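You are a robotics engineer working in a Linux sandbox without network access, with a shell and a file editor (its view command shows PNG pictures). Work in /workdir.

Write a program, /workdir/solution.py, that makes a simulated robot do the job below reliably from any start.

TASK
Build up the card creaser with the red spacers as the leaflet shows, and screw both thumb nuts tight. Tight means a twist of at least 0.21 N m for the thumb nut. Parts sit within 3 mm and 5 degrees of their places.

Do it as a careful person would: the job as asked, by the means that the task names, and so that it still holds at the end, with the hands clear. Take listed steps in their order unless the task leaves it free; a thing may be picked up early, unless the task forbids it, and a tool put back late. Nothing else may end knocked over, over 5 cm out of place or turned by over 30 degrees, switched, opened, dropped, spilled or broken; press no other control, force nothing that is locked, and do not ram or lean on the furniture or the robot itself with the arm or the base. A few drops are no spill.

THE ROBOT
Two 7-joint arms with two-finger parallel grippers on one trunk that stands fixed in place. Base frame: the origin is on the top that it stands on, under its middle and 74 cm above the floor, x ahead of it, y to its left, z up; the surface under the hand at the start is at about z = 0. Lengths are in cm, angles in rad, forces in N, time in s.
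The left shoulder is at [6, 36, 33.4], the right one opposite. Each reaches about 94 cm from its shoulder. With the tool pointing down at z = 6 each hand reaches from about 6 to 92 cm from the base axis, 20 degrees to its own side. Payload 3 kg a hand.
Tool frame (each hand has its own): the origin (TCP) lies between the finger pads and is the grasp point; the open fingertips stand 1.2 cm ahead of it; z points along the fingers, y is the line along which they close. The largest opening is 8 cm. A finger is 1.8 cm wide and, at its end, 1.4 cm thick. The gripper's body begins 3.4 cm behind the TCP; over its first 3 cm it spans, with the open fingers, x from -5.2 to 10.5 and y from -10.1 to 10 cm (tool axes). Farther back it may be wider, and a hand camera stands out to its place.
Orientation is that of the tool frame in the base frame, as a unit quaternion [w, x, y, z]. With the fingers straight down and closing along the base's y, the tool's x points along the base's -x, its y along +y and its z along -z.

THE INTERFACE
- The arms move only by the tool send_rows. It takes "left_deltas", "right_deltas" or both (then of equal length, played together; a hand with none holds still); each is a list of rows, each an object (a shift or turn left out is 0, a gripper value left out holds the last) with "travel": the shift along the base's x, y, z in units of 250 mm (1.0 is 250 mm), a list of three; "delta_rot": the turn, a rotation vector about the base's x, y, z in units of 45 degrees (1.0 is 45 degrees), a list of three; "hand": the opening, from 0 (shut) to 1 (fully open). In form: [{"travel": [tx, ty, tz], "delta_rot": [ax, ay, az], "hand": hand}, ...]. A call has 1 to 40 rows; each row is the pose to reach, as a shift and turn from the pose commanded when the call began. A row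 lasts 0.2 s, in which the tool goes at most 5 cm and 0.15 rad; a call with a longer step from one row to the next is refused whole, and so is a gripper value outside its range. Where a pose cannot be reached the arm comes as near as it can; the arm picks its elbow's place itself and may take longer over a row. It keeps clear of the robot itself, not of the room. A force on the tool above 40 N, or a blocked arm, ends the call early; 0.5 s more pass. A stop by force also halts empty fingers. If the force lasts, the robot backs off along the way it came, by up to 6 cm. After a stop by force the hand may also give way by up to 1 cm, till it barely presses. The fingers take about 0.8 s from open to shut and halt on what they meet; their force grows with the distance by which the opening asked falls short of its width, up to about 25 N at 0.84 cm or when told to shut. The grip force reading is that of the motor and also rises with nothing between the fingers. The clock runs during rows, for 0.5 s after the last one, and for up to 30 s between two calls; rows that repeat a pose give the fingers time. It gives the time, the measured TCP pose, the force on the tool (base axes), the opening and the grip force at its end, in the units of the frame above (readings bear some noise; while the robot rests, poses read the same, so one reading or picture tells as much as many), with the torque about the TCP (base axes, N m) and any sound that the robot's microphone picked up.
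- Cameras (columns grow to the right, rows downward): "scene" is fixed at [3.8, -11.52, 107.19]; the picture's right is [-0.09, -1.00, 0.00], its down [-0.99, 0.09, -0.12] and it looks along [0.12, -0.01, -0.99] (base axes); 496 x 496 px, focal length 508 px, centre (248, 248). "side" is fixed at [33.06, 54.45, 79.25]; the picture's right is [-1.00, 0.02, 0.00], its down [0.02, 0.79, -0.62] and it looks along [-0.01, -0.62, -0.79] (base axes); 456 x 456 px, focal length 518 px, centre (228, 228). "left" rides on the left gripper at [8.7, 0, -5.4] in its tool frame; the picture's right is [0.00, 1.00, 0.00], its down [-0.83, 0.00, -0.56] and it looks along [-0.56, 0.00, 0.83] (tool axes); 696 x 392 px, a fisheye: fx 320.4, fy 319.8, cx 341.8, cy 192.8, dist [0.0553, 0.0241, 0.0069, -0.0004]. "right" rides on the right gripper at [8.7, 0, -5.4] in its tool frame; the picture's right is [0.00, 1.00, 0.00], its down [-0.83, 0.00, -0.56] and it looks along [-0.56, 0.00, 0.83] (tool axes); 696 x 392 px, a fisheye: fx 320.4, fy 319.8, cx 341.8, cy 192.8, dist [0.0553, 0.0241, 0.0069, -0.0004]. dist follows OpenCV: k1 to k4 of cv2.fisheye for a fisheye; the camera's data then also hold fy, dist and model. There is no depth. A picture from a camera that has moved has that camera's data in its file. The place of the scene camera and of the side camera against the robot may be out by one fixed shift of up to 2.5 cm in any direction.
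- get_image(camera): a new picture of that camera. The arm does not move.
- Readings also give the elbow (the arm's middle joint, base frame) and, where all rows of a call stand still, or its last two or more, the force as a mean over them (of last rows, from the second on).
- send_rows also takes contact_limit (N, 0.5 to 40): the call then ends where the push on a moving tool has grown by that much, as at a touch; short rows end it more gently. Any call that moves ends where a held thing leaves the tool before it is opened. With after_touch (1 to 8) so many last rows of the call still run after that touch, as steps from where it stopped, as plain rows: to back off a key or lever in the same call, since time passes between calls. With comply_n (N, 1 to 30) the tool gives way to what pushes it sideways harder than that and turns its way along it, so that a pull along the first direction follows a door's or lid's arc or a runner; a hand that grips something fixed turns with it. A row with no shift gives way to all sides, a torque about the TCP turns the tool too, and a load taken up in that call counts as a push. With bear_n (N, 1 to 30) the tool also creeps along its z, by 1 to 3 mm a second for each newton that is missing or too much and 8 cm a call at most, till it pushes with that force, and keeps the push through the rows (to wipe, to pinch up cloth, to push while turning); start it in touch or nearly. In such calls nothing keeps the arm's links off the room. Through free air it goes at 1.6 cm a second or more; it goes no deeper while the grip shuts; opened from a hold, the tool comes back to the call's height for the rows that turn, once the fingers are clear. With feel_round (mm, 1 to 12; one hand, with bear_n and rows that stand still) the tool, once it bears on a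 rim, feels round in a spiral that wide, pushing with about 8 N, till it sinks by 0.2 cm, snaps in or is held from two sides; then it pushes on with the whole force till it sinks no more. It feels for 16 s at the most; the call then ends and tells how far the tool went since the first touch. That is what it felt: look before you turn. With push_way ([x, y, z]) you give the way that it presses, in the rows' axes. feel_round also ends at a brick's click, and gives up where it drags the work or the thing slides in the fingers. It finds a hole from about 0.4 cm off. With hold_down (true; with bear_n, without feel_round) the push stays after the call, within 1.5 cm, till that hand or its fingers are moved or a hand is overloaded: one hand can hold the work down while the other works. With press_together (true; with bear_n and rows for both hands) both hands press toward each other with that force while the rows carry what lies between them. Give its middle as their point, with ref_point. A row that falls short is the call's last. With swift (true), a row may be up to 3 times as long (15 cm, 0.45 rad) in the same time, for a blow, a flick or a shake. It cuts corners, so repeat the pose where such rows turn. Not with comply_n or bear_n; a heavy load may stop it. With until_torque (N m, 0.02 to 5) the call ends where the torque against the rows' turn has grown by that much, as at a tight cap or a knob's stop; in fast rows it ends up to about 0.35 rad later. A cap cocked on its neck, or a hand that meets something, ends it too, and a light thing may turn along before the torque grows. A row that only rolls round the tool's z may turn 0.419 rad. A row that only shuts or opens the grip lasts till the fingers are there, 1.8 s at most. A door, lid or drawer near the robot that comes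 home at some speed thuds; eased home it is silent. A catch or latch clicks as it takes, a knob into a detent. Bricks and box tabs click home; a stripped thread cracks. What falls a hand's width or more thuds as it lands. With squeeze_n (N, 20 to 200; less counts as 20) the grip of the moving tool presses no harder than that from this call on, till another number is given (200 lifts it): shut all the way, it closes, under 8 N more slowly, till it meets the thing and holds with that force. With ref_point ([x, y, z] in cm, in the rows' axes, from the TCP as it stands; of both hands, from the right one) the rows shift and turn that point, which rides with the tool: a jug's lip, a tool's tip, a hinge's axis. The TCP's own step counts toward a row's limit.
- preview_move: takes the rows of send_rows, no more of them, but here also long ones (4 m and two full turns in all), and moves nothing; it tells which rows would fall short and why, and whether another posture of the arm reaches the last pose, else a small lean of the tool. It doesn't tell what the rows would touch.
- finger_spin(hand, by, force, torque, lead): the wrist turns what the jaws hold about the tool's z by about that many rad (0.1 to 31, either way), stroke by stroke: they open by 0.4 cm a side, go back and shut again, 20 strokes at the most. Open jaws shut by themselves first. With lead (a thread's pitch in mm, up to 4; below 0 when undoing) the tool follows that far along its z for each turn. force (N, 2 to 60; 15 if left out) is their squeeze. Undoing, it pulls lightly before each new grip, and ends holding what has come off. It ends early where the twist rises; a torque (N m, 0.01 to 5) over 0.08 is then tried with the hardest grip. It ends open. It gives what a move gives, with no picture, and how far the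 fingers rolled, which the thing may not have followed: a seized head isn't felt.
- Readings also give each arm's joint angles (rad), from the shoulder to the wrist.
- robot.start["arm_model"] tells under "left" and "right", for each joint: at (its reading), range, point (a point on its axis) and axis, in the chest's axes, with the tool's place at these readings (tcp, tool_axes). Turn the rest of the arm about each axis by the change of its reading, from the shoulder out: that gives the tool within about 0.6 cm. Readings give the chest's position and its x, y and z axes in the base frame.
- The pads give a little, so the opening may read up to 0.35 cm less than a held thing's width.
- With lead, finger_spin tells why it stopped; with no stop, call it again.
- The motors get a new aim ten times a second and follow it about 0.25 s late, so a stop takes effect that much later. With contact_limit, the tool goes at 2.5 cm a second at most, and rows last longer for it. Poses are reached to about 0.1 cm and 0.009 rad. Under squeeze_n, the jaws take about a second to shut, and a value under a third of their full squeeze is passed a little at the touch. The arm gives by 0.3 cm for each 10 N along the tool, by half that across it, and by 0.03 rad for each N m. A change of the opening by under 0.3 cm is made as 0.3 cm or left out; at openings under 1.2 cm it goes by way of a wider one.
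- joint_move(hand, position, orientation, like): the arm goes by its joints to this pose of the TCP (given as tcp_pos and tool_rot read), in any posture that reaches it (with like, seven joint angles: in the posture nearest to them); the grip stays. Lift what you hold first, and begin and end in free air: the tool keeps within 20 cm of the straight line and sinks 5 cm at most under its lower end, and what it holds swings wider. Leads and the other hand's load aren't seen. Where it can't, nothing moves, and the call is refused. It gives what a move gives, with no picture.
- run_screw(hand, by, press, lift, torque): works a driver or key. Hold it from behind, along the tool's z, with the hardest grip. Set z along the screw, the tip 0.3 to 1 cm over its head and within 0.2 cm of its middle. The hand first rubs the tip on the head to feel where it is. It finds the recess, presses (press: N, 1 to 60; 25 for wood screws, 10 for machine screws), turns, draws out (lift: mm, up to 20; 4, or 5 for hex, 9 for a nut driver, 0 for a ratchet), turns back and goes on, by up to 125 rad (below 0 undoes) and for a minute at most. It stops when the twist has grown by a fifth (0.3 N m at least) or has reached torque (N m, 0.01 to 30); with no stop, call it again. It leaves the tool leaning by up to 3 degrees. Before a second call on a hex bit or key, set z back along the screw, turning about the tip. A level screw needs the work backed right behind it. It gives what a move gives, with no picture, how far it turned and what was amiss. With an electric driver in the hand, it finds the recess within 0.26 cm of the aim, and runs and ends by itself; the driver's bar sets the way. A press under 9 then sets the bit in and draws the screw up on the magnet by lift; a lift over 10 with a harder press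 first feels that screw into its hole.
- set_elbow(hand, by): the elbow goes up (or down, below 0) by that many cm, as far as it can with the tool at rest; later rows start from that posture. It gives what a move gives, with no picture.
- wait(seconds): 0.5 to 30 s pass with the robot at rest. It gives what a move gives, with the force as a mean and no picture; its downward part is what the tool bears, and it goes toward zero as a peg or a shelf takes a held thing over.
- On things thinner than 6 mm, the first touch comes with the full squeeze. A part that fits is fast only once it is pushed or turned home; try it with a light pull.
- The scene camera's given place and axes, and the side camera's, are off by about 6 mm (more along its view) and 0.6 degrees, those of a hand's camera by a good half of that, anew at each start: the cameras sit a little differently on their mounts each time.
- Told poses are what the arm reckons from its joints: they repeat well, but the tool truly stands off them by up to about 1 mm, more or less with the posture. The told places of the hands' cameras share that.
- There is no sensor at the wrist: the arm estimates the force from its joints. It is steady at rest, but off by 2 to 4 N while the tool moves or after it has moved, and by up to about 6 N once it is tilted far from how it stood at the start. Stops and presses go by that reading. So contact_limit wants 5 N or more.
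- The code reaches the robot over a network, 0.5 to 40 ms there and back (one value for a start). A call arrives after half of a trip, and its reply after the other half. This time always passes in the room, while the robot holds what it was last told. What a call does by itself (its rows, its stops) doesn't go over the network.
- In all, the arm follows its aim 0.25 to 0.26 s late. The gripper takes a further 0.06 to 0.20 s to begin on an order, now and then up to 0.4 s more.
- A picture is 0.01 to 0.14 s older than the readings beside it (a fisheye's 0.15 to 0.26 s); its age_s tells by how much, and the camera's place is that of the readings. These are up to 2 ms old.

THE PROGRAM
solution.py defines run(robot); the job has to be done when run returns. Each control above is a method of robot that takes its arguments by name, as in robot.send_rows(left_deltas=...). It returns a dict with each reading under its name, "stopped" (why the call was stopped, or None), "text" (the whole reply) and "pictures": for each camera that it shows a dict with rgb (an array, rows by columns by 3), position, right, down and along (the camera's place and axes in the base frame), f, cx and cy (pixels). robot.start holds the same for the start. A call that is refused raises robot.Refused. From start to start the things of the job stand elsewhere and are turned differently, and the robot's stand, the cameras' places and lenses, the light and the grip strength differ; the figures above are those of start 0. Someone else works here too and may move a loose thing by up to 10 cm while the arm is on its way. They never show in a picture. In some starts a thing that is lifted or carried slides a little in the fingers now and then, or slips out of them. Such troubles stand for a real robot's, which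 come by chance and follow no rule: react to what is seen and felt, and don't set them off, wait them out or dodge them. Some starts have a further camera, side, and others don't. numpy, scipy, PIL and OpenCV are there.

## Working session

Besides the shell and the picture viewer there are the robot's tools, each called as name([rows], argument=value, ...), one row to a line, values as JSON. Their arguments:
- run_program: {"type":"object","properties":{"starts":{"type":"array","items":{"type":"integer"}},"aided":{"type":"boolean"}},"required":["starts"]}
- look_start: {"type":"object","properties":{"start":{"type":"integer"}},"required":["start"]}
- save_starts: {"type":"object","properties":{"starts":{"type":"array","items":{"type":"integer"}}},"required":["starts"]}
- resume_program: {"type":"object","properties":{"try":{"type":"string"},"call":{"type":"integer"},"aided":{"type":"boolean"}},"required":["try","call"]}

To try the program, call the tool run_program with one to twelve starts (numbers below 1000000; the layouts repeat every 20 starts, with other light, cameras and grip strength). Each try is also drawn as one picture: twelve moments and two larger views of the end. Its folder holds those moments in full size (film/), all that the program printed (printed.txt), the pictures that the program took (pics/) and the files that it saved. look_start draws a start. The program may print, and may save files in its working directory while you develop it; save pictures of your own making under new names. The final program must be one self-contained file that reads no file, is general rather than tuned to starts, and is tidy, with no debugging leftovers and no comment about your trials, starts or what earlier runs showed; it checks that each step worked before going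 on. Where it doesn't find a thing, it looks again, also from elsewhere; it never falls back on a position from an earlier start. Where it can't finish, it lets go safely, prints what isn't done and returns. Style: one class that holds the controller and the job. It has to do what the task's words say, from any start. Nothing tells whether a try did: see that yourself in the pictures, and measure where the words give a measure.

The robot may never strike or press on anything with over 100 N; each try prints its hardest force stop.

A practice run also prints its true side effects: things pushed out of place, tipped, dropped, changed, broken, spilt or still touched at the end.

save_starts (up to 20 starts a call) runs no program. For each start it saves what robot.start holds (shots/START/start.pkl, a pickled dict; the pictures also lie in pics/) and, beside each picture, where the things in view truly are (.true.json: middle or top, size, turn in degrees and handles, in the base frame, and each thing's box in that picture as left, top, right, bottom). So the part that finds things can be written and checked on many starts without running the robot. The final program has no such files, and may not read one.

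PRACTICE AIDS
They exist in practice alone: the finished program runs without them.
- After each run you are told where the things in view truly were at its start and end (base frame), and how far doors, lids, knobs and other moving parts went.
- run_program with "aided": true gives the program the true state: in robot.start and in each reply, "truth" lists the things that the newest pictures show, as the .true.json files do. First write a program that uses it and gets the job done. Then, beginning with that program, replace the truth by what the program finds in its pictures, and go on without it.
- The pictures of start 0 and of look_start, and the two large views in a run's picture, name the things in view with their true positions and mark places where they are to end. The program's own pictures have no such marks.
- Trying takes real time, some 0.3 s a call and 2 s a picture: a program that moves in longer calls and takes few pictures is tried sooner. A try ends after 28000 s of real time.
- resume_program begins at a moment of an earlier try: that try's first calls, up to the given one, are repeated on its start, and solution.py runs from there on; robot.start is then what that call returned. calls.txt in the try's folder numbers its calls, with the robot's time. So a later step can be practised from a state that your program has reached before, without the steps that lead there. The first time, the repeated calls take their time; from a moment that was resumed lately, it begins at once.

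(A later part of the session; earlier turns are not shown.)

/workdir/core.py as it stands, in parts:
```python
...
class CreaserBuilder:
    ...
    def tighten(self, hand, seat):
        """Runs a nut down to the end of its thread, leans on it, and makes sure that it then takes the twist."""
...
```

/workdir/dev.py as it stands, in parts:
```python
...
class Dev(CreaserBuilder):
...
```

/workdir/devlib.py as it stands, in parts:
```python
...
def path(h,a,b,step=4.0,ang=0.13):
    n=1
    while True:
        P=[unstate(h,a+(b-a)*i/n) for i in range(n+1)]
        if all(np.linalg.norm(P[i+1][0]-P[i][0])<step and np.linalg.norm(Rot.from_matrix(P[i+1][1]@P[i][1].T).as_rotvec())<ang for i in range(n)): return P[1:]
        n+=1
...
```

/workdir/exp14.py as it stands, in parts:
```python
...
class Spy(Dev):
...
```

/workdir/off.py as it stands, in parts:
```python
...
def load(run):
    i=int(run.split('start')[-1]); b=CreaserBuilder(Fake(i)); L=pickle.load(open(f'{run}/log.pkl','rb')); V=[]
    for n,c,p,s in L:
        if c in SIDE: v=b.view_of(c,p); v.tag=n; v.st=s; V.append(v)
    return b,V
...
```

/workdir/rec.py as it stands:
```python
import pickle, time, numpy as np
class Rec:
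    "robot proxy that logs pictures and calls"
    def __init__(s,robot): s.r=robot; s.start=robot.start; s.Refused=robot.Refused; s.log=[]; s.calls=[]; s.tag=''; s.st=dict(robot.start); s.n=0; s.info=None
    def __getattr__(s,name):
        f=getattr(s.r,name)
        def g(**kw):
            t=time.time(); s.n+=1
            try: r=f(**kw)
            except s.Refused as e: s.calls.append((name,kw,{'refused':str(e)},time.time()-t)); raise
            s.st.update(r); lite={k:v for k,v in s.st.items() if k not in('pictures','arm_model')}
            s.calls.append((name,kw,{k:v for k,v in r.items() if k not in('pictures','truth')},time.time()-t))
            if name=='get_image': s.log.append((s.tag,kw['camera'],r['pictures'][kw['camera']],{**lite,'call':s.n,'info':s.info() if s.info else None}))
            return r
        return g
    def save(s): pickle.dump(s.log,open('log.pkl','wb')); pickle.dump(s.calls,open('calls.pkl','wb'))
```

run_program(starts=[60,154,137,156,48,183,75,97,152,157,173,107], aided=true)

```text
start 60: the program ran to its end; ended at 916 s after 691 calls; force stops 0; side effects: none; picture: runs/045_start60/film.png
truly, at the start (base frame, cm): steel collar middle [15.7, 0.8, 0.6], turned 99.0 degrees; creasing wheel middle [17.5, 22.4, 0.8], turned 59.0 degrees; long spacer middle [38.2, 26.4, 2.4], turned -80.0 degrees; creasing wheel middle [32.6, 14.7, 0.8], turned -110.0 degrees; steel collar middle [33.4, -7.4, 0.6], turned 88.0 degrees; steel collar middle [25.2, 13.5, 0.6], turned 100.0 degrees; rubber roller middle [40.4, -9.9, 0.8], turned -103.0 degrees; long spacer middle [29.6, -45.7, 2.4], turned 34.0 degrees; rubber roller middle [30.6, -14.4, 0.8], turned 89.0 degrees; steel collar middle [9.5, -24.1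, 0.6], turned -140.0 degrees; shaft bridge middle [35.4, -23.8, 0.5], turned 29.0 degrees; thumb nut middle [13.7, -14.2, 0.9], turned -8.0 degrees; thumb nut middle [33.0, -36.5, 0.9], turned -2.0 degrees; creaser leaflet middle [57.3, -10.5, 13.3], turned -90.0 degrees; short spacer middle [25.0, -35.0, 1.6], turned -90.0 degrees
truly, at the end (base frame, cm): steel collar middle [23.5, -5.8, 2.0], turned -94.0 degrees; creasing wheel middle [23.5, -0.1, 9.8], turned 74.0 degrees; long spacer middle [23.5, -0.2, 6.6], turned -78.0 degrees; creasing wheel middle [23.5, -0.1, 3.4], turned -109.0 degrees; steel collar middle [23.5, -0.1, 2.0], turned 58.0 degrees; steel collar middle [23.5, -0.1, 11.2], turned 71.0 degrees; rubber roller middle [23.5, -5.8, 9.8], turned -44.0 degrees; long spacer middle [23.5, -5.9, 6.6], turned -147.0 degrees; rubber roller middle [23.5, -5.9, 3.4], turned 105.0 degrees; steel collar middle [23.5, -5.8, 11.2], turned 47.0 degrees; shaft bridge middle [23.5, -2.9, 12.4], turned 90.0 degrees; thumb nut middle [23.5, -0.1, 14.5], turned -38.0 degrees; thumb nut middle [33.0, -36.5, 0.9], turned -2.0 degrees; short spacer middle [25.0, 29.0, 1.6], turned -90.0 degrees; creaser leaflet middle [57.3, -10.5, 13.3], turned -90.0 degrees; short spacer middle [25.0, -35.0, 1.6], turned -90.0 degrees
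[423] Setback: the collar is not between the fingers.
[490] Setback: the collar is not between the fingers.
Traceback (most recent call last):
  File "/workdir/dev.py", line 44, in main
    try: job(b) if job else b.build()
                            ~~~~~~~^^
  File "/workdir/core.py", line 1470, in build
    self.fill(self.next_seat())
    ~~~~~~~~~^^^^^^^^^^^^^^^^^^
  File "/workdir/core.py", line 1417, in fill
    self.tighten(hand, seat)
    ~~~~~~~~~~~~^^^^^^^^^^^^
  File "solution.py", line 20, in tighten
    s.seat=seat; s.story=[f"grip {s.state[h+'_grip_force']} from({s.nut(h,seat)})"]
                                                                  ~~~~~^^^^^^^^
  File "solution.py", line 6, in nut
    r=s.rec.robot.get_image(camera=h) if hasattr(s.rec,'robot') else s.raw.get_image(camera=h)
      ^^^^^^^^^^^^^^^^^^^^^
AttributeError: 'function' object has no attribute 'get_image'

real 1019 s

start 154: the program ran to its end; ended at 824 s after 606 calls; force stops 0; side effects: none; picture: runs/045_start154/film.png
truly, at the start (base frame, cm): steel collar middle [21.3, -26.9, 0.6], turned 158.0 degrees; creasing wheel middle [24.3, 4.5, 0.8], turned -173.0 degrees; long spacer middle [43.0, 11.3, 2.4], turned 13.0 degrees; creasing wheel middle [31.2, 27.9, 0.8], turned -84.0 degrees; steel collar middle [33.8, -37.0, 0.6], turned 173.0 degrees; steel collar middle [12.2, -21.1, 0.6], turned 70.0 degrees; rubber roller middle [24.2, -34.9, 0.8], turned 44.0 degrees; long spacer middle [35.9, -29.6, 2.4], turned -125.0 degrees; rubber roller middle [36.2, -6.6, 0.8], turned 119.0 degrees; steel collar middle [4.6, -15.5, 0.6], turned -50.0 degrees; shaft bridge middle [33.8, -45.0, 0.5], turned -133.0 degrees; thumb nut middle [29.6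, 15.0, 0.9], turned 92.0 degrees; thumb nut middle [11.7, -5.2, 0.9], turned -159.0 degrees; creaser leaflet middle [57.8, -13.7, 13.3], turned -92.0 degrees; short spacer middle [25.0, -45.0, 1.6], turned -90.0 degrees
truly, at the end (base frame, cm): steel collar middle [23.5, -10.1, 11.2], turned 9.0 degrees; creasing wheel middle [23.5, -10.1, 3.4], turned -173.0 degrees; long spacer middle [23.5, -15.8, 6.6], turned -2.0 degrees; creasing wheel middle [23.5, -10.1, 9.8], turned -130.0 degrees; steel collar middle [23.5, -15.8, 2.0], turned -67.0 degrees; steel collar middle [23.5, -10.1, 2.0], turned 54.0 degrees; rubber roller middle [23.5, -15.9, 9.8], turned 29.0 degrees; long spacer middle [23.5, -10.2, 6.6], turned -107.0 degrees; rubber roller middle [23.5, -15.8, 3.4], turned 136.0 degrees; steel collar middle [23.5, -15.8, 11.2], turned 72.0 degrees; shaft bridge middle [23.4, -12.9, 12.4], turned -90.0 degrees; thumb nut middle [23.5, -10.2, 14.5], turned 21.0 degrees; thumb nut middle [11.7, -5.2, 0.9], turned -159.0 degrees; short spacer middle [25.0, 19.0, 1.6], turned -90.0 degrees; creaser leaflet middle [57.8, -13.7, 13.3], turned -92.0 degrees; short spacer middle [25.0, -45.0, 1.6], turned -90.0 degrees
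Traceback (most recent call last):
  File "/workdir/dev.py", line 44, in main
    try: job(b) if job else b.build()
                            ~~~~~~~^^
  File "/workdir/core.py", line 1470, in build
    self.fill(self.next_seat())
    ~~~~~~~~~^^^^^^^^^^^^^^^^^^
  File "/workdir/core.py", line 1417, in fill
    self.tighten(hand, seat)
    ~~~~~~~~~~~~^^^^^^^^^^^^
  File "solution.py", line 20, in tighten
    s.seat=seat; s.story=[f"grip {s.state[h+'_grip_force']} from({s.nut(h,seat)})"]
                                                                  ~~~~~^^^^^^^^
  File "solution.py", line 6, in nut
    r=s.rec.robot.get_image(camera=h) if hasattr(s.rec,'robot') else s.raw.get_image(camera=h)
      ^^^^^^^^^^^^^^^^^^^^^
AttributeError: 'function' object has no attribute 'get_image'

real 778 s

start 137: the program ran to its end; ended at 991 s after 659 calls; force stops 0; side effects: none; picture: runs/045_start137/film.png
truly, at the start (base frame, cm): steel collar middle [29.7, 9.7, 0.6], turned -66.0 degrees; creasing wheel middle [11.9, -10.0, 0.8], turned 84.0 degrees; long spacer middle [20.6, 14.6, 2.4], turned 45.0 degrees; creasing wheel middle [34.6, 18.5, 0.8], turned 124.0 degrees; steel collar middle [31.6, -15.2, 0.6], turned -82.0 degrees; steel collar middle [36.2, -24.1, 0.6], turned 118.0 degrees; rubber roller middle [35.1, -46.8, 0.8], turned 178.0 degrees; long spacer middle [41.1, -18.2, 2.4], turned -58.0 degrees; rubber roller middle [34.3, 1.6, 0.8], turned 150.0 degrees; steel collar middle [37.3, 11.1, 0.6], turned -91.0 degrees; shaft bridge middle [8.1, 10.3, 0.5], turned 104.0 degrees; thumb nut middle [41.8, -12.2, 0.9], turned -120.0 degrees; thumb nut middle [3.5, -10.7, 0.9], turned 110.0 degrees; creaser leaflet middle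 [56.4, -5.1, 13.3], turned -91.0 degrees; short spacer middle [25.0, -35.0, 1.6], turned -90.0 degrees
truly, at the end (base frame, cm): steel collar middle [23.5, -0.2, 2.0], turned -80.0 degrees; creasing wheel middle [23.5, -0.1, 9.8], turned 3.0 degrees; long spacer middle [23.5, -0.2, 6.6], turned 30.0 degrees; creasing wheel middle [23.5, -0.2, 3.4], turned 136.0 degrees; steel collar middle [23.5, -5.9, 2.0], turned -8.0 degrees; steel collar middle [23.5, -5.9, 11.2], turned 134.0 degrees; rubber roller middle [23.5, -5.8, 9.8], turned -77.0 degrees; long spacer middle [23.5, -5.9, 6.6], turned 2.0 degrees; rubber roller middle [23.5, -5.8, 3.4], turned -180.0 degrees; steel collar middle [23.5, -0.1, 11.2], turned -136.0 degrees; shaft bridge middle [23.5, -2.9, 12.4], turned -90.0 degrees; thumb nut middle [23.5, -0.1, 14.5], turned -90.0 degrees; thumb nut middle [3.5, -10.7, 0.9], turned 110.0 degrees; short spacer middle [25.0, 29.0, 1.6], turned -90.0 degrees; creaser leaflet middle [56.4, -5.1, 13.3], turned -91.0 degrees; short spacer middle [25.0, -35.0, 1.6], turned -90.0 degrees
[145] Setback: the wheel slipped out of the fingers.
[296] Setback: the wheel slipped out of the fingers.
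[360] Setback: the wheel slipped out of the fingers.
[583] Setback: the bridge is no longer where it was.
Traceback (most recent call last):
  File "/workdir/dev.py", line 44, in main
    try: job(b) if job else b.build()
                            ~~~~~~~^^
  File "/workdir/core.py", line 1470, in build
    self.fill(self.next_seat())
    ~~~~~~~~~^^^^^^^^^^^^^^^^^^
  File "/workdir/core.py", line 1417, in fill
    self.tighten(hand, seat)
    ~~~~~~~~~~~~^^^^^^^^^^^^
  File "solution.py", line 20, in tighten
    s.seat=seat; s.story=[f"grip {s.state[h+'_grip_force']} from({s.nut(h,seat)})"]
                                                                  ~~~~~^^^^^^^^
  File "solution.py", line 6, in nut
    r=s.rec.robot.get_image(camera=h) if hasattr(s.rec,'robot') else s.raw.get_image(camera=h)
      ^^^^^^^^^^^^^^^^^^^^^
AttributeError: 'function' object has no attribute 'get_image'

real 967 s

start 156: the program ran to its end; ended at 673 s after 493 calls; force stops 0; side effects: none; picture: runs/045_start156/film.png
truly, at the start (base frame, cm): steel collar middle [11.4, 22.4, 0.6], turned -65.0 degrees; creasing wheel middle [40.7, 17.9, 0.8], turned -73.0 degrees; long spacer middle [20.4, 26.4, 2.4], turned -163.0 degrees; creasing wheel middle [31.3, 22.0, 0.8], turned -84.0 degrees; steel collar middle [41.6, -14.0, 0.6], turned 32.0 degrees; steel collar middle [39.4, -6.7, 0.6], turned -105.0 degrees; rubber roller middle [25.2, -21.4, 0.8], turned -138.0 degrees; long spacer middle [32.3, -26.1, 2.4], turned 89.0 degrees; rubber roller middle [12.6, -4.3, 0.8], turned -56.0 degrees; steel collar middle [27.2, 10.3, 0.6], turned 153.0 degrees; shaft bridge middle [8.6, -12.3, 0.5], turned 10.0 degrees; thumb nut middle [35.9, -13.9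, 0.9], turned 34.0 degrees; thumb nut middle [34.0, -19.4, 0.9], turned 98.0 degrees; creaser leaflet middle [57.9, 1.6, 13.3], turned -96.0 degrees
truly, at the end (base frame, cm): steel collar middle [23.5, -5.8, 11.2], turned -19.0 degrees; creasing wheel middle [23.5, -0.1, 9.8], turned -118.0 degrees; long spacer middle [23.5, -5.9, 6.6], turned 61.0 degrees; creasing wheel middle [23.5, -0.2, 3.4], turned -100.0 degrees; steel collar middle [23.5, -0.1, 11.2], turned 107.0 degrees; steel collar middle [23.5, -5.9, 2.0], turned -51.0 degrees; rubber roller middle [23.5, -5.9, 9.8], turned -124.0 degrees; long spacer middle [23.5, -0.2, 6.6], turned 106.0 degrees; rubber roller middle [23.5, -5.8, 3.4], turned 20.0 degrees; steel collar middle [23.5, -0.1, 2.0], turned 134.0 degrees; shaft bridge middle [23.5, -3.0, 12.4], turned -90.0 degrees; thumb nut middle [23.5, -0.2, 14.5], turned -10.0 degrees; thumb nut middle [34.0, -19.4, 0.9], turned 98.0 degrees; short spacer middle [25.0, 29.0, 1.6], turned -90.0 degrees; creaser leaflet middle [57.9, 1.6, 13.3], turned -96.0 degrees; short spacer middle [25.0, -35.0, 1.6], turned -90.0 degrees
Traceback (most recent call last):
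  File "/workdir/dev.py", line 44, in main
    try: job(b) if job else b.build()
                            ~~~~~~~^^
  File "/workdir/core.py", line 1470, in build
    self.fill(self.next_seat())
    ~~~~~~~~~^^^^^^^^^^^^^^^^^^
  File "/workdir/core.py", line 1417, in fill
    self.tighten(hand, seat)
    ~~~~~~~~~~~~^^^^^^^^^^^^
  File "solution.py", line 20, in tighten
    s.seat=seat; s.story=[f"grip {s.state[h+'_grip_force']} from({s.nut(h,seat)})"]
                                                                  ~~~~~^^^^^^^^
  File "solution.py", line 6, in nut
    r=s.rec.robot.get_image(camera=h) if hasattr(s.rec,'robot') else s.raw.get_image(camera=h)
      ^^^^^^^^^^^^^^^^^^^^^
AttributeError: 'function' object has no attribute 'get_image'

real 632 s

start 48: the program ran to its end; ended at 674 s after 513 calls; force stops 0; side effects: none; picture: runs/045_start48/film.png
truly, at the start (base frame, cm): steel collar middle [38.4, -1.5, 0.6], turned 107.0 degrees; creasing wheel middle [23.3, 11.3, 0.8], turned 1.0 degrees; long spacer middle [33.6, 17.5, 2.4], turned 90.0 degrees; creasing wheel middle [11.3, -13.0, 0.8], turned -83.0 degrees; steel collar middle [32.1, -10.9, 0.6], turned -82.0 degrees; steel collar middle [23.1, 1.5, 0.6], turned 34.0 degrees; rubber roller middle [42.3, -43.4, 0.8], turned -173.0 degrees; long spacer middle [32.8, -36.9, 2.4], turned 96.0 degrees; rubber roller middle [32.3, -28.1, 0.8], turned -15.0 degrees; steel collar middle [32.4, -0.2, 0.6], turned -161.0 degrees; shaft bridge middle [20.5, -33.5, 0.5], turned -169.0 degrees; thumb nut middle [44.9, 17.6, 0.9], turned 16.0 degrees; thumb nut middle [16.5, 4.1, 0.9], turned -50.0 degrees; creaser leaflet middle [57.6, -14.5, 13.3], turned -91.0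 degrees; short spacer middle [25.0, -45.0, 1.6], turned -90.0 degrees
truly, at the end (base frame, cm): steel collar middle [23.5, -15.9, 11.2], turned 62.0 degrees; creasing wheel middle [23.5, -10.2, 3.4], turned 17.0 degrees; long spacer middle [23.5, -10.1, 6.6], turned 75.0 degrees; creasing wheel middle [23.5, -10.1, 9.8], turned 172.0 degrees; steel collar middle [23.5, -10.2, 2.0], turned -21.0 degrees; steel collar middle [23.5, -15.9, 2.0], turned 48.0 degrees; rubber roller middle [23.5, -15.9, 9.8], turned 130.0 degrees; long spacer middle [23.5, -15.9, 6.6], turned 96.0 degrees; rubber roller middle [23.5, -15.9, 3.4], turned 0.0 degrees; steel collar middle [23.5, -10.2, 11.2], turned -162.0 degrees; shaft bridge middle [23.5, -13.0, 12.4], turned 90.0 degrees; thumb nut middle [44.9, 17.6, 0.9], turned 16.0 degrees; thumb nut middle [23.5, -10.2, 14.5], turned -63.0 degrees; short spacer middle [25.0, 19.0, 1.6], turned -90.0 degrees; creaser leaflet middle [57.6, -14.5, 13.3], turned -91.0 degrees; short spacer middle [25.0, -45.0, 1.6], turned -90.0 degrees
Traceback (most recent call last):
  File "/workdir/dev.py", line 44, in main
    try: job(b) if job else b.build()
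                            ~~~~~~~^^
  File "/workdir/core.py", line 1470, in build
    self.fill(self.next_seat())
    ~~~~~~~~~^^^^^^^^^^^^^^^^^^
  File "/workdir/core.py", line 1417, in fill
    self.tighten(hand, seat)
    ~~~~~~~~~~~~^^^^^^^^^^^^
  File "solution.py", line 20, in tighten
    s.seat=seat; s.story=[f"grip {s.state[h+'_grip_force']} from({s.nut(h,seat)})"]
                                                                  ~~~~~^^^^^^^^
  File "solution.py", line 6, in nut
    r=s.rec.robot.get_image(camera=h) if hasattr(s.rec,'robot') else s.raw.get_image(camera=h)
      ^^^^^^^^^^^^^^^^^^^^^
AttributeError: 'function' object has no attribute 'get_image'

real 637 s

start 183: the program ran to its end; ended at 898 s after 628 calls; force stops 0; side effects: none; picture: runs/045_start183/film.png
truly, at the start (base frame, cm): steel collar middle [41.3, 19.4, 0.6], turned -127.0 degrees; creasing wheel middle [27.6, 32.1, 0.8], turned 101.0 degrees; long spacer middle [36.0, 33.4, 2.4], turned -144.0 degrees; creasing wheel middle [7.7, 13.4, 0.8], turned 117.0 degrees; steel collar middle [30.7, 15.4, 0.6], turned 135.0 degrees; steel collar middle [12.9, 6.1, 0.6], turned -104.0 degrees; rubber roller middle [41.7, -9.9, 0.8], turned -161.0 degrees; long spacer middle [31.6, -24.6, 2.4], turned -59.0 degrees; rubber roller middle [42.8, -22.6, 0.8], turned -51.0 degrees; steel collar middle [32.1, -11.8, 0.6], turned 39.0 degrees; shaft bridge middle [42.1, 1.7, 0.5], turned -63.0 degrees; thumb nut middle [28.6, -1.9, 0.9], turned -93.0 degrees; thumb nut middle [31.5, 23.9, 0.9], turned 13.0 degrees; creaser leaflet middle [58.7, 12.9, 13.3], turned -92.0 degrees; short spacer middle [25.0, 39.0, 1.6], turned -90.0 degrees
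truly, at the end (base frame, cm): steel collar middle [23.5, 9.9, 11.2], turned -68.0 degrees; creasing wheel middle [23.5, 9.9, 9.8], turned 165.0 degrees; long spacer middle [23.5, 4.2, 6.6], turned -151.0 degrees; creasing wheel middle [23.5, 9.8, 3.4], turned -105.0 degrees; steel collar middle [23.5, 9.9, 2.0], turned -136.0 degrees; steel collar middle [23.5, 4.2, 2.0], turned 121.0 degrees; rubber roller middle [23.5, 4.1, 3.4], turned -139.0 degrees; long spacer middle [23.5, 9.9, 6.6], turned -30.0 degrees; rubber roller middle [23.5, 4.2, 9.8], turned 98.0 degrees; steel collar middle [23.5, 4.1, 11.2], turned 40.0 degrees; shaft bridge middle [23.5, 6.9, 12.4], turned -90.0 degrees; thumb nut middle [27.9, -2.7, 0.9], turned -130.0 degrees; thumb nut middle [23.5, 9.9, 14.5], turned -47.0 degrees; short spacer middle [25.0, 39.0, 1.6], turned -90.0 degrees; creaser leaflet middle [58.7, 12.9, 13.3], turned -92.0 degrees; short spacer middle [25.0, -25.0, 1.6], turned -90.0 degrees
[399] Setback: the roller slipped out of the fingers.
Traceback (most recent call last):
  File "/workdir/dev.py", line 44, in main
    try: job(b) if job else b.build()
                            ~~~~~~~^^
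  File "/workdir/core.py", line 1470, in build
    self.fill(self.next_seat())
    ~~~~~~~~~^^^^^^^^^^^^^^^^^^
  File "/workdir/core.py", line 1417, in fill
    self.tighten(hand, seat)
    ~~~~~~~~~~~~^^^^^^^^^^^^
  File "solution.py", line 20, in tighten
    s.seat=seat; s.story=[f"grip {s.state[h+'_grip_force']} from({s.nut(h,seat)})"]
                                                                  ~~~~~^^^^^^^^
  File "solution.py", line 6, in nut
    r=s.rec.robot.get_image(camera=h) if hasattr(s.rec,'robot') else s.raw.get_image(camera=h)
      ^^^^^^^^^^^^^^^^^^^^^
AttributeError: 'function' object has no attribute 'get_image'

real 1042 s

start 75: the program ran to its end; ended at 991 s after 678 calls; force stops 0; side effects: none; picture: runs/045_start75/film.png
truly, at the start (base frame, cm): steel collar middle [32.5, -13.2, 0.6], turned 74.0 degrees; creasing wheel middle [20.1, 39.2, 0.8], turned -106.0 degrees; long spacer middle [15.5, 21.0, 2.4], turned 144.0 degrees; creasing wheel middle [31.7, 34.0, 0.8], turned 111.0 degrees; steel collar middle [43.4, -6.0, 0.6], turned -71.0 degrees; steel collar middle [35.0, -5.0, 0.6], turned -62.0 degrees; rubber roller middle [11.8, -18.5, 0.8], turned -30.0 degrees; long spacer middle [26.4, -28.0, 2.4], turned 52.0 degrees; rubber roller middle [42.0, -28.9, 0.8], turned 104.0 degrees; steel collar middle [26.5, -22.0, 0.6], turned -175.0 degrees; shaft bridge middle [13.6, 2.7, 0.5], turned 65.0 degrees; thumb nut middle [31.3, 7.8, 0.9], turned 178.0 degrees; thumb nut middle [36.0, 3.1, 0.9], turned -165.0 degrees; creaser leaflet middle [58.6, -11.1, 13.3], turned -87.0 degrees
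truly, at the end (base frame, cm): steel collar middle [23.5, -0.2, 2.0], turned 75.0 degrees; creasing wheel middle [23.5, -0.2, 9.8], turned -166.0 degrees; long spacer middle [23.5, -0.1, 6.6], turned 119.0 degrees; creasing wheel middle [23.5, -0.2, 3.4], turned 36.0 degrees; steel collar middle [23.5, -5.9, 11.2], turned -13.0 degrees; steel collar middle [23.5, -5.9, 2.0], turned -46.0 degrees; rubber roller middle [23.5, -5.8, 9.8], turned -75.0 degrees; long spacer middle [23.5, -5.8, 6.6], turned 49.0 degrees; rubber roller middle [23.5, -5.9, 3.4], turned 45.0 degrees; steel collar middle [23.5, -0.1, 11.2], turned -161.0 degrees; shaft bridge middle [23.5, -3.0, 12.4], turned -90.0 degrees; thumb nut middle [23.5, -0.2, 14.5], turned 133.0 degrees; thumb nut middle [36.0, 3.1, 0.9], turned -165.0 degrees; short spacer middle [25.0, 29.0, 1.6], turned -90.0 degrees; creaser leaflet middle [58.6, -11.1, 13.3], turned -87.0 degrees; short spacer middle [25.0, -35.0, 1.6], turned -90.0 degrees
[101] Setback: the collar is not between the fingers.
[278] Setback: the spacer slipped out of the fingers.
[526] Setback: the collar slipped out of the fingers.
Traceback (most recent call last):
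  File "/workdir/dev.py", line 44, in main
    try: job(b) if job else b.build()
                            ~~~~~~~^^
  File "/workdir/core.py", line 1470, in build
    self.fill(self.next_seat())
    ~~~~~~~~~^^^^^^^^^^^^^^^^^^
  File "/workdir/core.py", line 1417, in fill
    self.tighten(hand, seat)
    ~~~~~~~~~~~~^^^^^^^^^^^^
  File "solution.py", line 20, in tighten
    s.seat=seat; s.story=[f"grip {s.state[h+'_grip_force']} from({s.nut(h,seat)})"]
                                                                  ~~~~~^^^^^^^^
  File "solution.py", line 6, in nut
    r=s.rec.robot.get_image(camera=h) if hasattr(s.rec,'robot') else s.raw.get_image(camera=h)
      ^^^^^^^^^^^^^^^^^^^^^
AttributeError: 'function' object has no attribute 'get_image'

real 958 s

start 97: the program ran to its end; ended at 672 s after 492 calls; force stops 0; side effects: none; picture: runs/045_start97/film.png
truly, at the start (base frame, cm): steel collar middle [29.7, 9.7, 0.6], turned -66.0 degrees; creasing wheel middle [11.9, -10.0, 0.8], turned 84.0 degrees; long spacer middle [20.6, 14.6, 2.4], turned 45.0 degrees; creasing wheel middle [34.6, 18.5, 0.8], turned 124.0 degrees; steel collar middle [31.6, -15.2, 0.6], turned -82.0 degrees; steel collar middle [36.2, -24.1, 0.6], turned 118.0 degrees; rubber roller middle [35.1, -46.8, 0.8], turned 178.0 degrees; long spacer middle [41.1, -18.2, 2.4], turned -58.0 degrees; rubber roller middle [34.3, 1.6, 0.8], turned 150.0 degrees; steel collar middle [37.3, 11.1, 0.6], turned -91.0 degrees; shaft bridge middle [8.1, 10.3, 0.5], turned 104.0 degrees; thumb nut middle [41.8, -12.2, 0.9], turned -120.0 degrees; thumb nut middle [3.5, -10.7, 0.9], turned 110.0 degrees; creaser leaflet middle [56.4, -5.1, 13.3], turned -91.0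 degrees
truly, at the end (base frame, cm): steel collar middle [23.5, -0.1, 2.0], turned -80.0 degrees; creasing wheel middle [23.5, -0.1, 9.8], turned 12.0 degrees; long spacer middle [23.5, -0.2, 6.6], turned 30.0 degrees; creasing wheel middle [23.5, -0.1, 3.4], turned 123.0 degrees; steel collar middle [23.5, -5.8, 2.0], turned -8.0 degrees; steel collar middle [23.5, -5.9, 11.2], turned 148.0 degrees; rubber roller middle [23.5, -5.9, 9.8], turned -82.0 degrees; long spacer middle [23.5, -5.8, 6.6], turned -103.0 degrees; rubber roller middle [23.5, -5.8, 3.4], turned -180.0 degrees; steel collar middle [23.5, -0.1, 11.2], turned -136.0 degrees; shaft bridge middle [23.4, -3.0, 12.4], turned -90.0 degrees; thumb nut middle [23.5, -0.1, 14.5], turned -87.0 degrees; thumb nut middle [3.5, -10.7, 0.9], turned 110.0 degrees; short spacer middle [25.0, 29.0, 1.6], turned -90.0 degrees; creaser leaflet middle [56.4, -5.1, 13.3], turned -91.0 degrees; short spacer middle [25.0, -35.0, 1.6], turned -90.0 degrees
[421] Setback: the bridge slipped out of the fingers.
Traceback (most recent call last):
  File "/workdir/dev.py", line 44, in main
    try: job(b) if job else b.build()
                            ~~~~~~~^^
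  File "/workdir/core.py", line 1470, in build
    self.fill(self.next_seat())
    ~~~~~~~~~^^^^^^^^^^^^^^^^^^
  File "/workdir/core.py", line 1417, in fill
    self.tighten(hand, seat)
    ~~~~~~~~~~~~^^^^^^^^^^^^
  File "solution.py", line 20, in tighten
    s.seat=seat; s.story=[f"grip {s.state[h+'_grip_force']} from({s.nut(h,seat)})"]
                                                                  ~~~~~^^^^^^^^
  File "solution.py", line 6, in nut
    r=s.rec.robot.get_image(camera=h) if hasattr(s.rec,'robot') else s.raw.get_image(camera=h)
      ^^^^^^^^^^^^^^^^^^^^^
AttributeError: 'function' object has no attribute 'get_image'

real 672 s

start 152: the program ran to its end; ended at 924 s after 600 calls; force stops 0; side effects: none; picture: runs/045_start152/film.png
truly, at the start (base frame, cm): steel collar middle [20.4, 13.6, 0.6], turned -108.0 degrees; creasing wheel middle [45.2, 28.6, 0.8], turned 157.0 degrees; long spacer middle [34.2, 37.7, 2.4], turned -20.0 degrees; creasing wheel middle [28.5, 17.9, 0.8], turned 143.0 degrees; steel collar middle [39.8, 8.3, 0.6], turned 57.0 degrees; steel collar middle [19.3, -38.5, 0.6], turned 30.0 degrees; rubber roller middle [31.4, -16.3, 0.8], turned -139.0 degrees; long spacer middle [31.1, -26.8, 2.4], turned -49.0 degrees; rubber roller middle [20.6, -22.7, 0.8], turned 123.0 degrees; steel collar middle [31.5, -4.7, 0.6], turned 155.0 degrees; shaft bridge middle [40.5, -0.6, 0.5], turned -76.0 degrees; thumb nut middle [11.9, 3.1, 0.9], turned -150.0 degrees; thumb nut middle [16.7, -11.1, 0.9], turned 98.0 degrees; creaser leaflet middle [58.7, -2.5, 13.3], turned -90.0 degrees
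truly, at the end (base frame, cm): steel collar middle [23.5, -5.9, 2.0], turned -124.0 degrees; creasing wheel middle [23.5, -0.2, 9.8], turned 111.0 degrees; long spacer middle [23.5, -5.9, 6.6], turned -35.0 degrees; creasing wheel middle [23.5, -0.2, 3.4], turned 128.0 degrees; steel collar middle [23.5, -0.1, 11.2], turned 11.0 degrees; steel collar middle [23.5, -5.8, 11.2], turned -128.0 degrees; rubber roller middle [23.5, -5.9, 3.4], turned -138.0 degrees; long spacer middle [23.5, -0.2, 6.6], turned -49.0 degrees; rubber roller middle [23.5, -5.8, 9.8], turned 138.0 degrees; steel collar middle [23.5, -0.1, 2.0], turned -128.0 degrees; shaft bridge middle [23.5, -3.1, 12.4], turned -90.0 degrees; thumb nut middle [11.9, 3.1, 0.9], turned -150.0 degrees; thumb nut middle [23.5, -0.2, 14.5], turned 144.0 degrees; short spacer middle [25.0, 29.0, 1.6], turned -90.0 degrees; creaser leaflet middle [58.7, -2.5, 13.3], turned -90.0 degrees; short spacer middle [25.0, -35.0, 1.6], turned -90.0 degrees
[201] Setback: the spacer slipped out of the fingers.
[378] Setback: the collar slipped out of the fingers.
[417] Setback: the collar slipped out of the fingers.
Traceback (most recent call last):
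  File "/workdir/dev.py", line 44, in main
    try: job(b) if job else b.build()
                            ~~~~~~~^^
  File "/workdir/core.py", line 1470, in build
    self.fill(self.next_seat())
    ~~~~~~~~~^^^^^^^^^^^^^^^^^^
  File "/workdir/core.py", line 1417, in fill
    self.tighten(hand, seat)
    ~~~~~~~~~~~~^^^^^^^^^^^^
  File "solution.py", line 20, in tighten
    s.seat=seat; s.story=[f"grip {s.state[h+'_grip_force']} from({s.nut(h,seat)})"]
                                                                  ~~~~~^^^^^^^^
  File "solution.py", line 6, in nut
    r=s.rec.robot.get_image(camera=h) if hasattr(s.rec,'robot') else s.raw.get_image(camera=h)
      ^^^^^^^^^^^^^^^^^^^^^
AttributeError: 'function' object has no attribute 'get_image'

real 1000 s

start 157: the program ran to its end; ended at 696 s after 506 calls; force stops 0; side effects: none; picture: runs/045_start157/film.png
truly, at the start (base frame, cm): steel collar middle [29.7, 9.7, 0.6], turned -66.0 degrees; creasing wheel middle [11.9, -10.0, 0.8], turned 84.0 degrees; long spacer middle [20.6, 14.6, 2.4], turned 45.0 degrees; creasing wheel middle [34.6, 18.5, 0.8], turned 124.0 degrees; steel collar middle [31.6, -15.2, 0.6], turned -82.0 degrees; steel collar middle [36.2, -24.1, 0.6], turned 118.0 degrees; rubber roller middle [35.1, -46.8, 0.8], turned 178.0 degrees; long spacer middle [41.1, -18.2, 2.4], turned -58.0 degrees; rubber roller middle [34.3, 1.6, 0.8], turned 150.0 degrees; steel collar middle [37.3, 11.1, 0.6], turned -91.0 degrees; shaft bridge middle [8.1, 10.3, 0.5], turned 104.0 degrees; thumb nut middle [41.8, -12.2, 0.9], turned -120.0 degrees; thumb nut middle [3.5, -10.7, 0.9], turned 110.0 degrees; creaser leaflet middle [56.4, -5.1, 13.3], turned -91.0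 degrees
truly, at the end (base frame, cm): steel collar middle [23.5, -0.2, 2.0], turned -95.0 degrees; creasing wheel middle [23.5, -0.1, 9.8], turned 11.0 degrees; long spacer middle [23.5, -0.2, 6.6], turned 30.0 degrees; creasing wheel middle [23.5, -0.2, 3.4], turned 116.0 degrees; steel collar middle [23.5, -5.9, 2.0], turned -7.0 degrees; steel collar middle [23.5, -5.9, 11.2], turned 133.0 degrees; rubber roller middle [23.5, -5.9, 9.8], turned -106.0 degrees; long spacer middle [23.5, -5.9, 6.6], turned 2.0 degrees; rubber roller middle [23.5, -5.9, 3.4], turned -180.0 degrees; steel collar middle [23.5, -0.2, 11.2], turned -135.0 degrees; shaft bridge middle [23.5, -3.0, 12.4], turned -90.0 degrees; thumb nut middle [23.5, -0.2, 14.5], turned -91.0 degrees; thumb nut middle [3.5, -10.7, 0.9], turned 110.0 degrees; short spacer middle [25.0, 29.0, 1.6], turned -90.0 degrees; creaser leaflet middle [56.4, -5.1, 13.3], turned -91.0 degrees; short spacer middle [25.0, -35.0, 1.6], turned -90.0 degrees
[313] Setback: the roller slipped out of the fingers.
Traceback (most recent call last):
  File "/workdir/dev.py", line 44, in main
    try: job(b) if job else b.build()
                            ~~~~~~~^^
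  File "/workdir/core.py", line 1470, in build
    self.fill(self.next_seat())
    ~~~~~~~~~^^^^^^^^^^^^^^^^^^
  File "/workdir/core.py", line 1417, in fill
    self.tighten(hand, seat)
    ~~~~~~~~~~~~^^^^^^^^^^^^
  File "solution.py", line 20, in tighten
    s.seat=seat; s.story=[f"grip {s.state[h+'_grip_force']} from({s.nut(h,seat)})"]
                                                                  ~~~~~^^^^^^^^
  File "solution.py", line 6, in nut
    r=s.rec.robot.get_image(camera=h) if hasattr(s.rec,'robot') else s.raw.get_image(camera=h)
      ^^^^^^^^^^^^^^^^^^^^^
AttributeError: 'function' object has no attribute 'get_image'

real 643 s

start 173: the program ran to its end; ended at 868 s after 639 calls; force stops 0; side effects: none; picture: runs/045_start173/film.png
truly, at the start (base frame, cm): steel collar middle [12.0, 12.5, 0.6], turned -158.0 degrees; creasing wheel middle [40.6, 28.5, 0.8], turned 156.0 degrees; long spacer middle [15.9, 29.7, 2.4], turned -74.0 degrees; creasing wheel middle [32.6, 45.0, 0.8], turned -46.0 degrees; steel collar middle [26.9, 26.7, 0.6], turned 81.0 degrees; rubber roller middle [35.8, 15.7, 0.8], turned 153.0 degrees; long spacer middle [23.0, -20.0, 2.4], turned -11.0 degrees; rubber roller middle [42.0, -11.8, 0.8], turned 137.0 degrees; steel collar middle [8.2, -15.2, 0.6], turned -95.0 degrees; shaft bridge middle [31.4, 0.4, 0.5], turned -105.0 degrees; thumb nut middle [42.6, -0.6, 0.9], turned 144.0 degrees; thumb nut middle [12.7, -3.3, 0.9], turned -162.0 degrees; short spacer middle [25.0, 39.0, 1.6], turned -90.0 degrees; creaser leaflet middle [57.0, 17.5, 13.3], turned -87.0 degrees; short spacer middle [25.0, -25.0, 1.6], turned -90.0 degrees
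truly, at the end (base frame, cm): steel collar middle [23.5, 9.8, 2.0], turned 109.0 degrees; creasing wheel middle [23.5, 9.8, 3.4], turned -132.0 degrees; long spacer middle [23.5, 4.1, 6.6], turned 105.0 degrees; creasing wheel middle [23.5, 9.8, 9.8], turned 179.0 degrees; steel collar middle [23.5, 9.8, 11.2], turned 111.0 degrees; steel collar middle [23.5, 4.2, 11.2], turned 138.0 degrees; rubber roller middle [23.5, 4.2, 3.4], turned 168.0 degrees; long spacer middle [23.5, 9.9, 6.6], turned 66.0 degrees; rubber roller middle [23.5, 4.1, 9.8], turned 136.0 degrees; steel collar middle [23.5, 4.2, 2.0], turned -108.0 degrees; shaft bridge middle [23.5, 6.9, 12.4], turned -90.0 degrees; thumb nut middle [23.5, 9.8, 14.5], turned 161.0 degrees; thumb nut middle [12.7, -3.3, 0.9], turned -162.0 degrees; short spacer middle [25.0, 39.0, 1.6], turned -90.0 degrees; creaser leaflet middle [57.0, 17.5, 13.3], turned -87.0 degrees; short spacer middle [25.0, -25.0, 1.6], turned -90.0 degrees
[537] Setback: the collar is not where it was put.
Traceback (most recent call last):
  File "/workdir/dev.py", line 44, in main
    try: job(b) if job else b.build()
                            ~~~~~~~^^
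  File "/workdir/core.py", line 1470, in build
    self.fill(self.next_seat())
    ~~~~~~~~~^^^^^^^^^^^^^^^^^^
  File "/workdir/core.py", line 1417, in fill
    self.tighten(hand, seat)
    ~~~~~~~~~~~~^^^^^^^^^^^^
  File "solution.py", line 20, in tighten
    s.seat=seat; s.story=[f"grip {s.state[h+'_grip_force']} from({s.nut(h,seat)})"]
                                                                  ~~~~~^^^^^^^^
  File "solution.py", line 6, in nut
    r=s.rec.robot.get_image(camera=h) if hasattr(s.rec,'robot') else s.raw.get_image(camera=h)
      ^^^^^^^^^^^^^^^^^^^^^
AttributeError: 'function' object has no attribute 'get_image'

real 904 s

start 107: the program ran to its end; ended at 746 s after 548 calls; force stops 0; side effects: none; picture: runs/045_start107/film.png
truly, at the start (base frame, cm): steel collar middle [35.2, 0.4, 0.6], turned 132.0 degrees; creasing wheel middle [7.5, 23.0, 0.8], turned 152.0 degrees; long spacer middle [28.5, 34.3, 2.4], turned 3.0 degrees; creasing wheel middle [22.6, 16.7, 0.8], turned 154.0 degrees; steel collar middle [38.2, 25.6, 0.6], turned 30.0 degrees; steel collar middle [37.1, -8.3, 0.6], turned 160.0 degrees; rubber roller middle [5.9, -13.0, 0.8], turned -68.0 degrees; long spacer middle [40.9, -44.5, 2.4], turned 70.0 degrees; rubber roller middle [10.6, -0.3, 0.8], turned 140.0 degrees; steel collar middle [41.9, -17.8, 0.6], turned 115.0 degrees; shaft bridge middle [33.2, -26.0, 0.5], turned 127.0 degrees; thumb nut middle [36.0, -13.8, 0.9], turned -5.0 degrees; thumb nut middle [15.2, -25.4, 0.9], turned 73.0 degrees; creaser leaflet middle [57.0, -7.3, 13.3], turned -89.0 degrees
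truly, at the end (base frame, cm): steel collar middle [23.5, -0.1, 2.0], turned 103.0 degrees; creasing wheel middle [23.5, -0.1, 9.8], turned -45.0 degrees; long spacer middle [23.5, -5.9, 6.6], turned -73.0 degrees; creasing wheel middle [23.5, -0.1, 3.4], turned 141.0 degrees; steel collar middle [23.5, -5.8, 11.2], turned 29.0 degrees; steel collar middle [23.5, -5.8, 2.0], turned 162.0 degrees; rubber roller middle [23.5, -5.9, 3.4], turned 98.0 degrees; long spacer middle [23.5, -0.1, 6.6], turned 146.0 degrees; rubber roller middle [23.5, -5.8, 9.8], turned 133.0 degrees; steel collar middle [23.5, -0.2, 11.2], turned -168.0 degrees; shaft bridge middle [23.5, -3.0, 12.4], turned 90.0 degrees; thumb nut middle [23.5, -0.1, 14.5], turned -52.0 degrees; thumb nut middle [15.2, -25.4, 0.9], turned 73.0 degrees; short spacer middle [25.0, 29.0, 1.6], turned -90.0 degrees; creaser leaflet middle [57.0, -7.3, 13.3], turned -89.0 degrees; short spacer middle [25.0, -35.0, 1.6], turned -90.0 degrees
[73] Setback: the right arm has no clear way to [13.  5.  6.].
[474] Setback: the bridge slipped out of the fingers.
Traceback (most recent call last):
  File "/workdir/dev.py", line 44, in main
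    try: job(b) if job else b.build()
                            ~~~~~~~^^
  File "/workdir/core.py", line 1470, in build
    self.fill(self.next_seat())
    ~~~~~~~~~^^^^^^^^^^^^^^^^^^
  File "/workdir/core.py", line 1417, in fill
    self.tighten(hand, seat)
    ~~~~~~~~~~~~^^^^^^^^^^^^
  File "solution.py", line 20, in tighten
    s.seat=seat; s.story=[f"grip {s.state[h+'_grip_force']} from({s.nut(h,seat)})"]
                                                                  ~~~~~^^^^^^^^
  File "solution.py", line 6, in nut
    r=s.rec.robot.get_image(camera=h) if hasattr(s.rec,'robot') else s.raw.get_image(camera=h)
      ^^^^^^^^^^^^^^^^^^^^^
AttributeError: 'function' object has no attribute 'get_image'

real 725 s
```

```bash
cd /workdir; sed -i "s/r=s.rec.robot.get_image(camera=h) if hasattr(s.rec,'robot') else s.raw.get_image(camera=h)/r=s.raw.get_image(camera=h)/" exp14.py; grep -n "def nut\|def seat\|self.seat\b\|self.raw\|self.story" core.py; cp exp14.py solution.py
python3 - <<'E'
import sys,pickle; sys.path.insert(0,'/workdir')
import exp14, numpy as np
from dev import *
st=pickle.load(open('shots/0/start.pkl','rb'))
class Fake:
    start=st; Refused=KeyError
    def get_image(s,camera): return {'truth':[{'name':'thumb nut','centre':[1,2,3],'yaw':5}]}
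    def finger_spin(s,**k): return {'stopped':'the twist','fingers rolled':1.0,'text':''}
b=exp14.Spy(Fake()); Dev.lean_on_nut=lambda *a:None
b.tighten('left',Record(centre=np.zeros(3)))
E
```

```text
1307:    def seated_pose(self, seat):
grip 0.1 from(5) 1.0T(5) lean(5) 1.0T(5)
```

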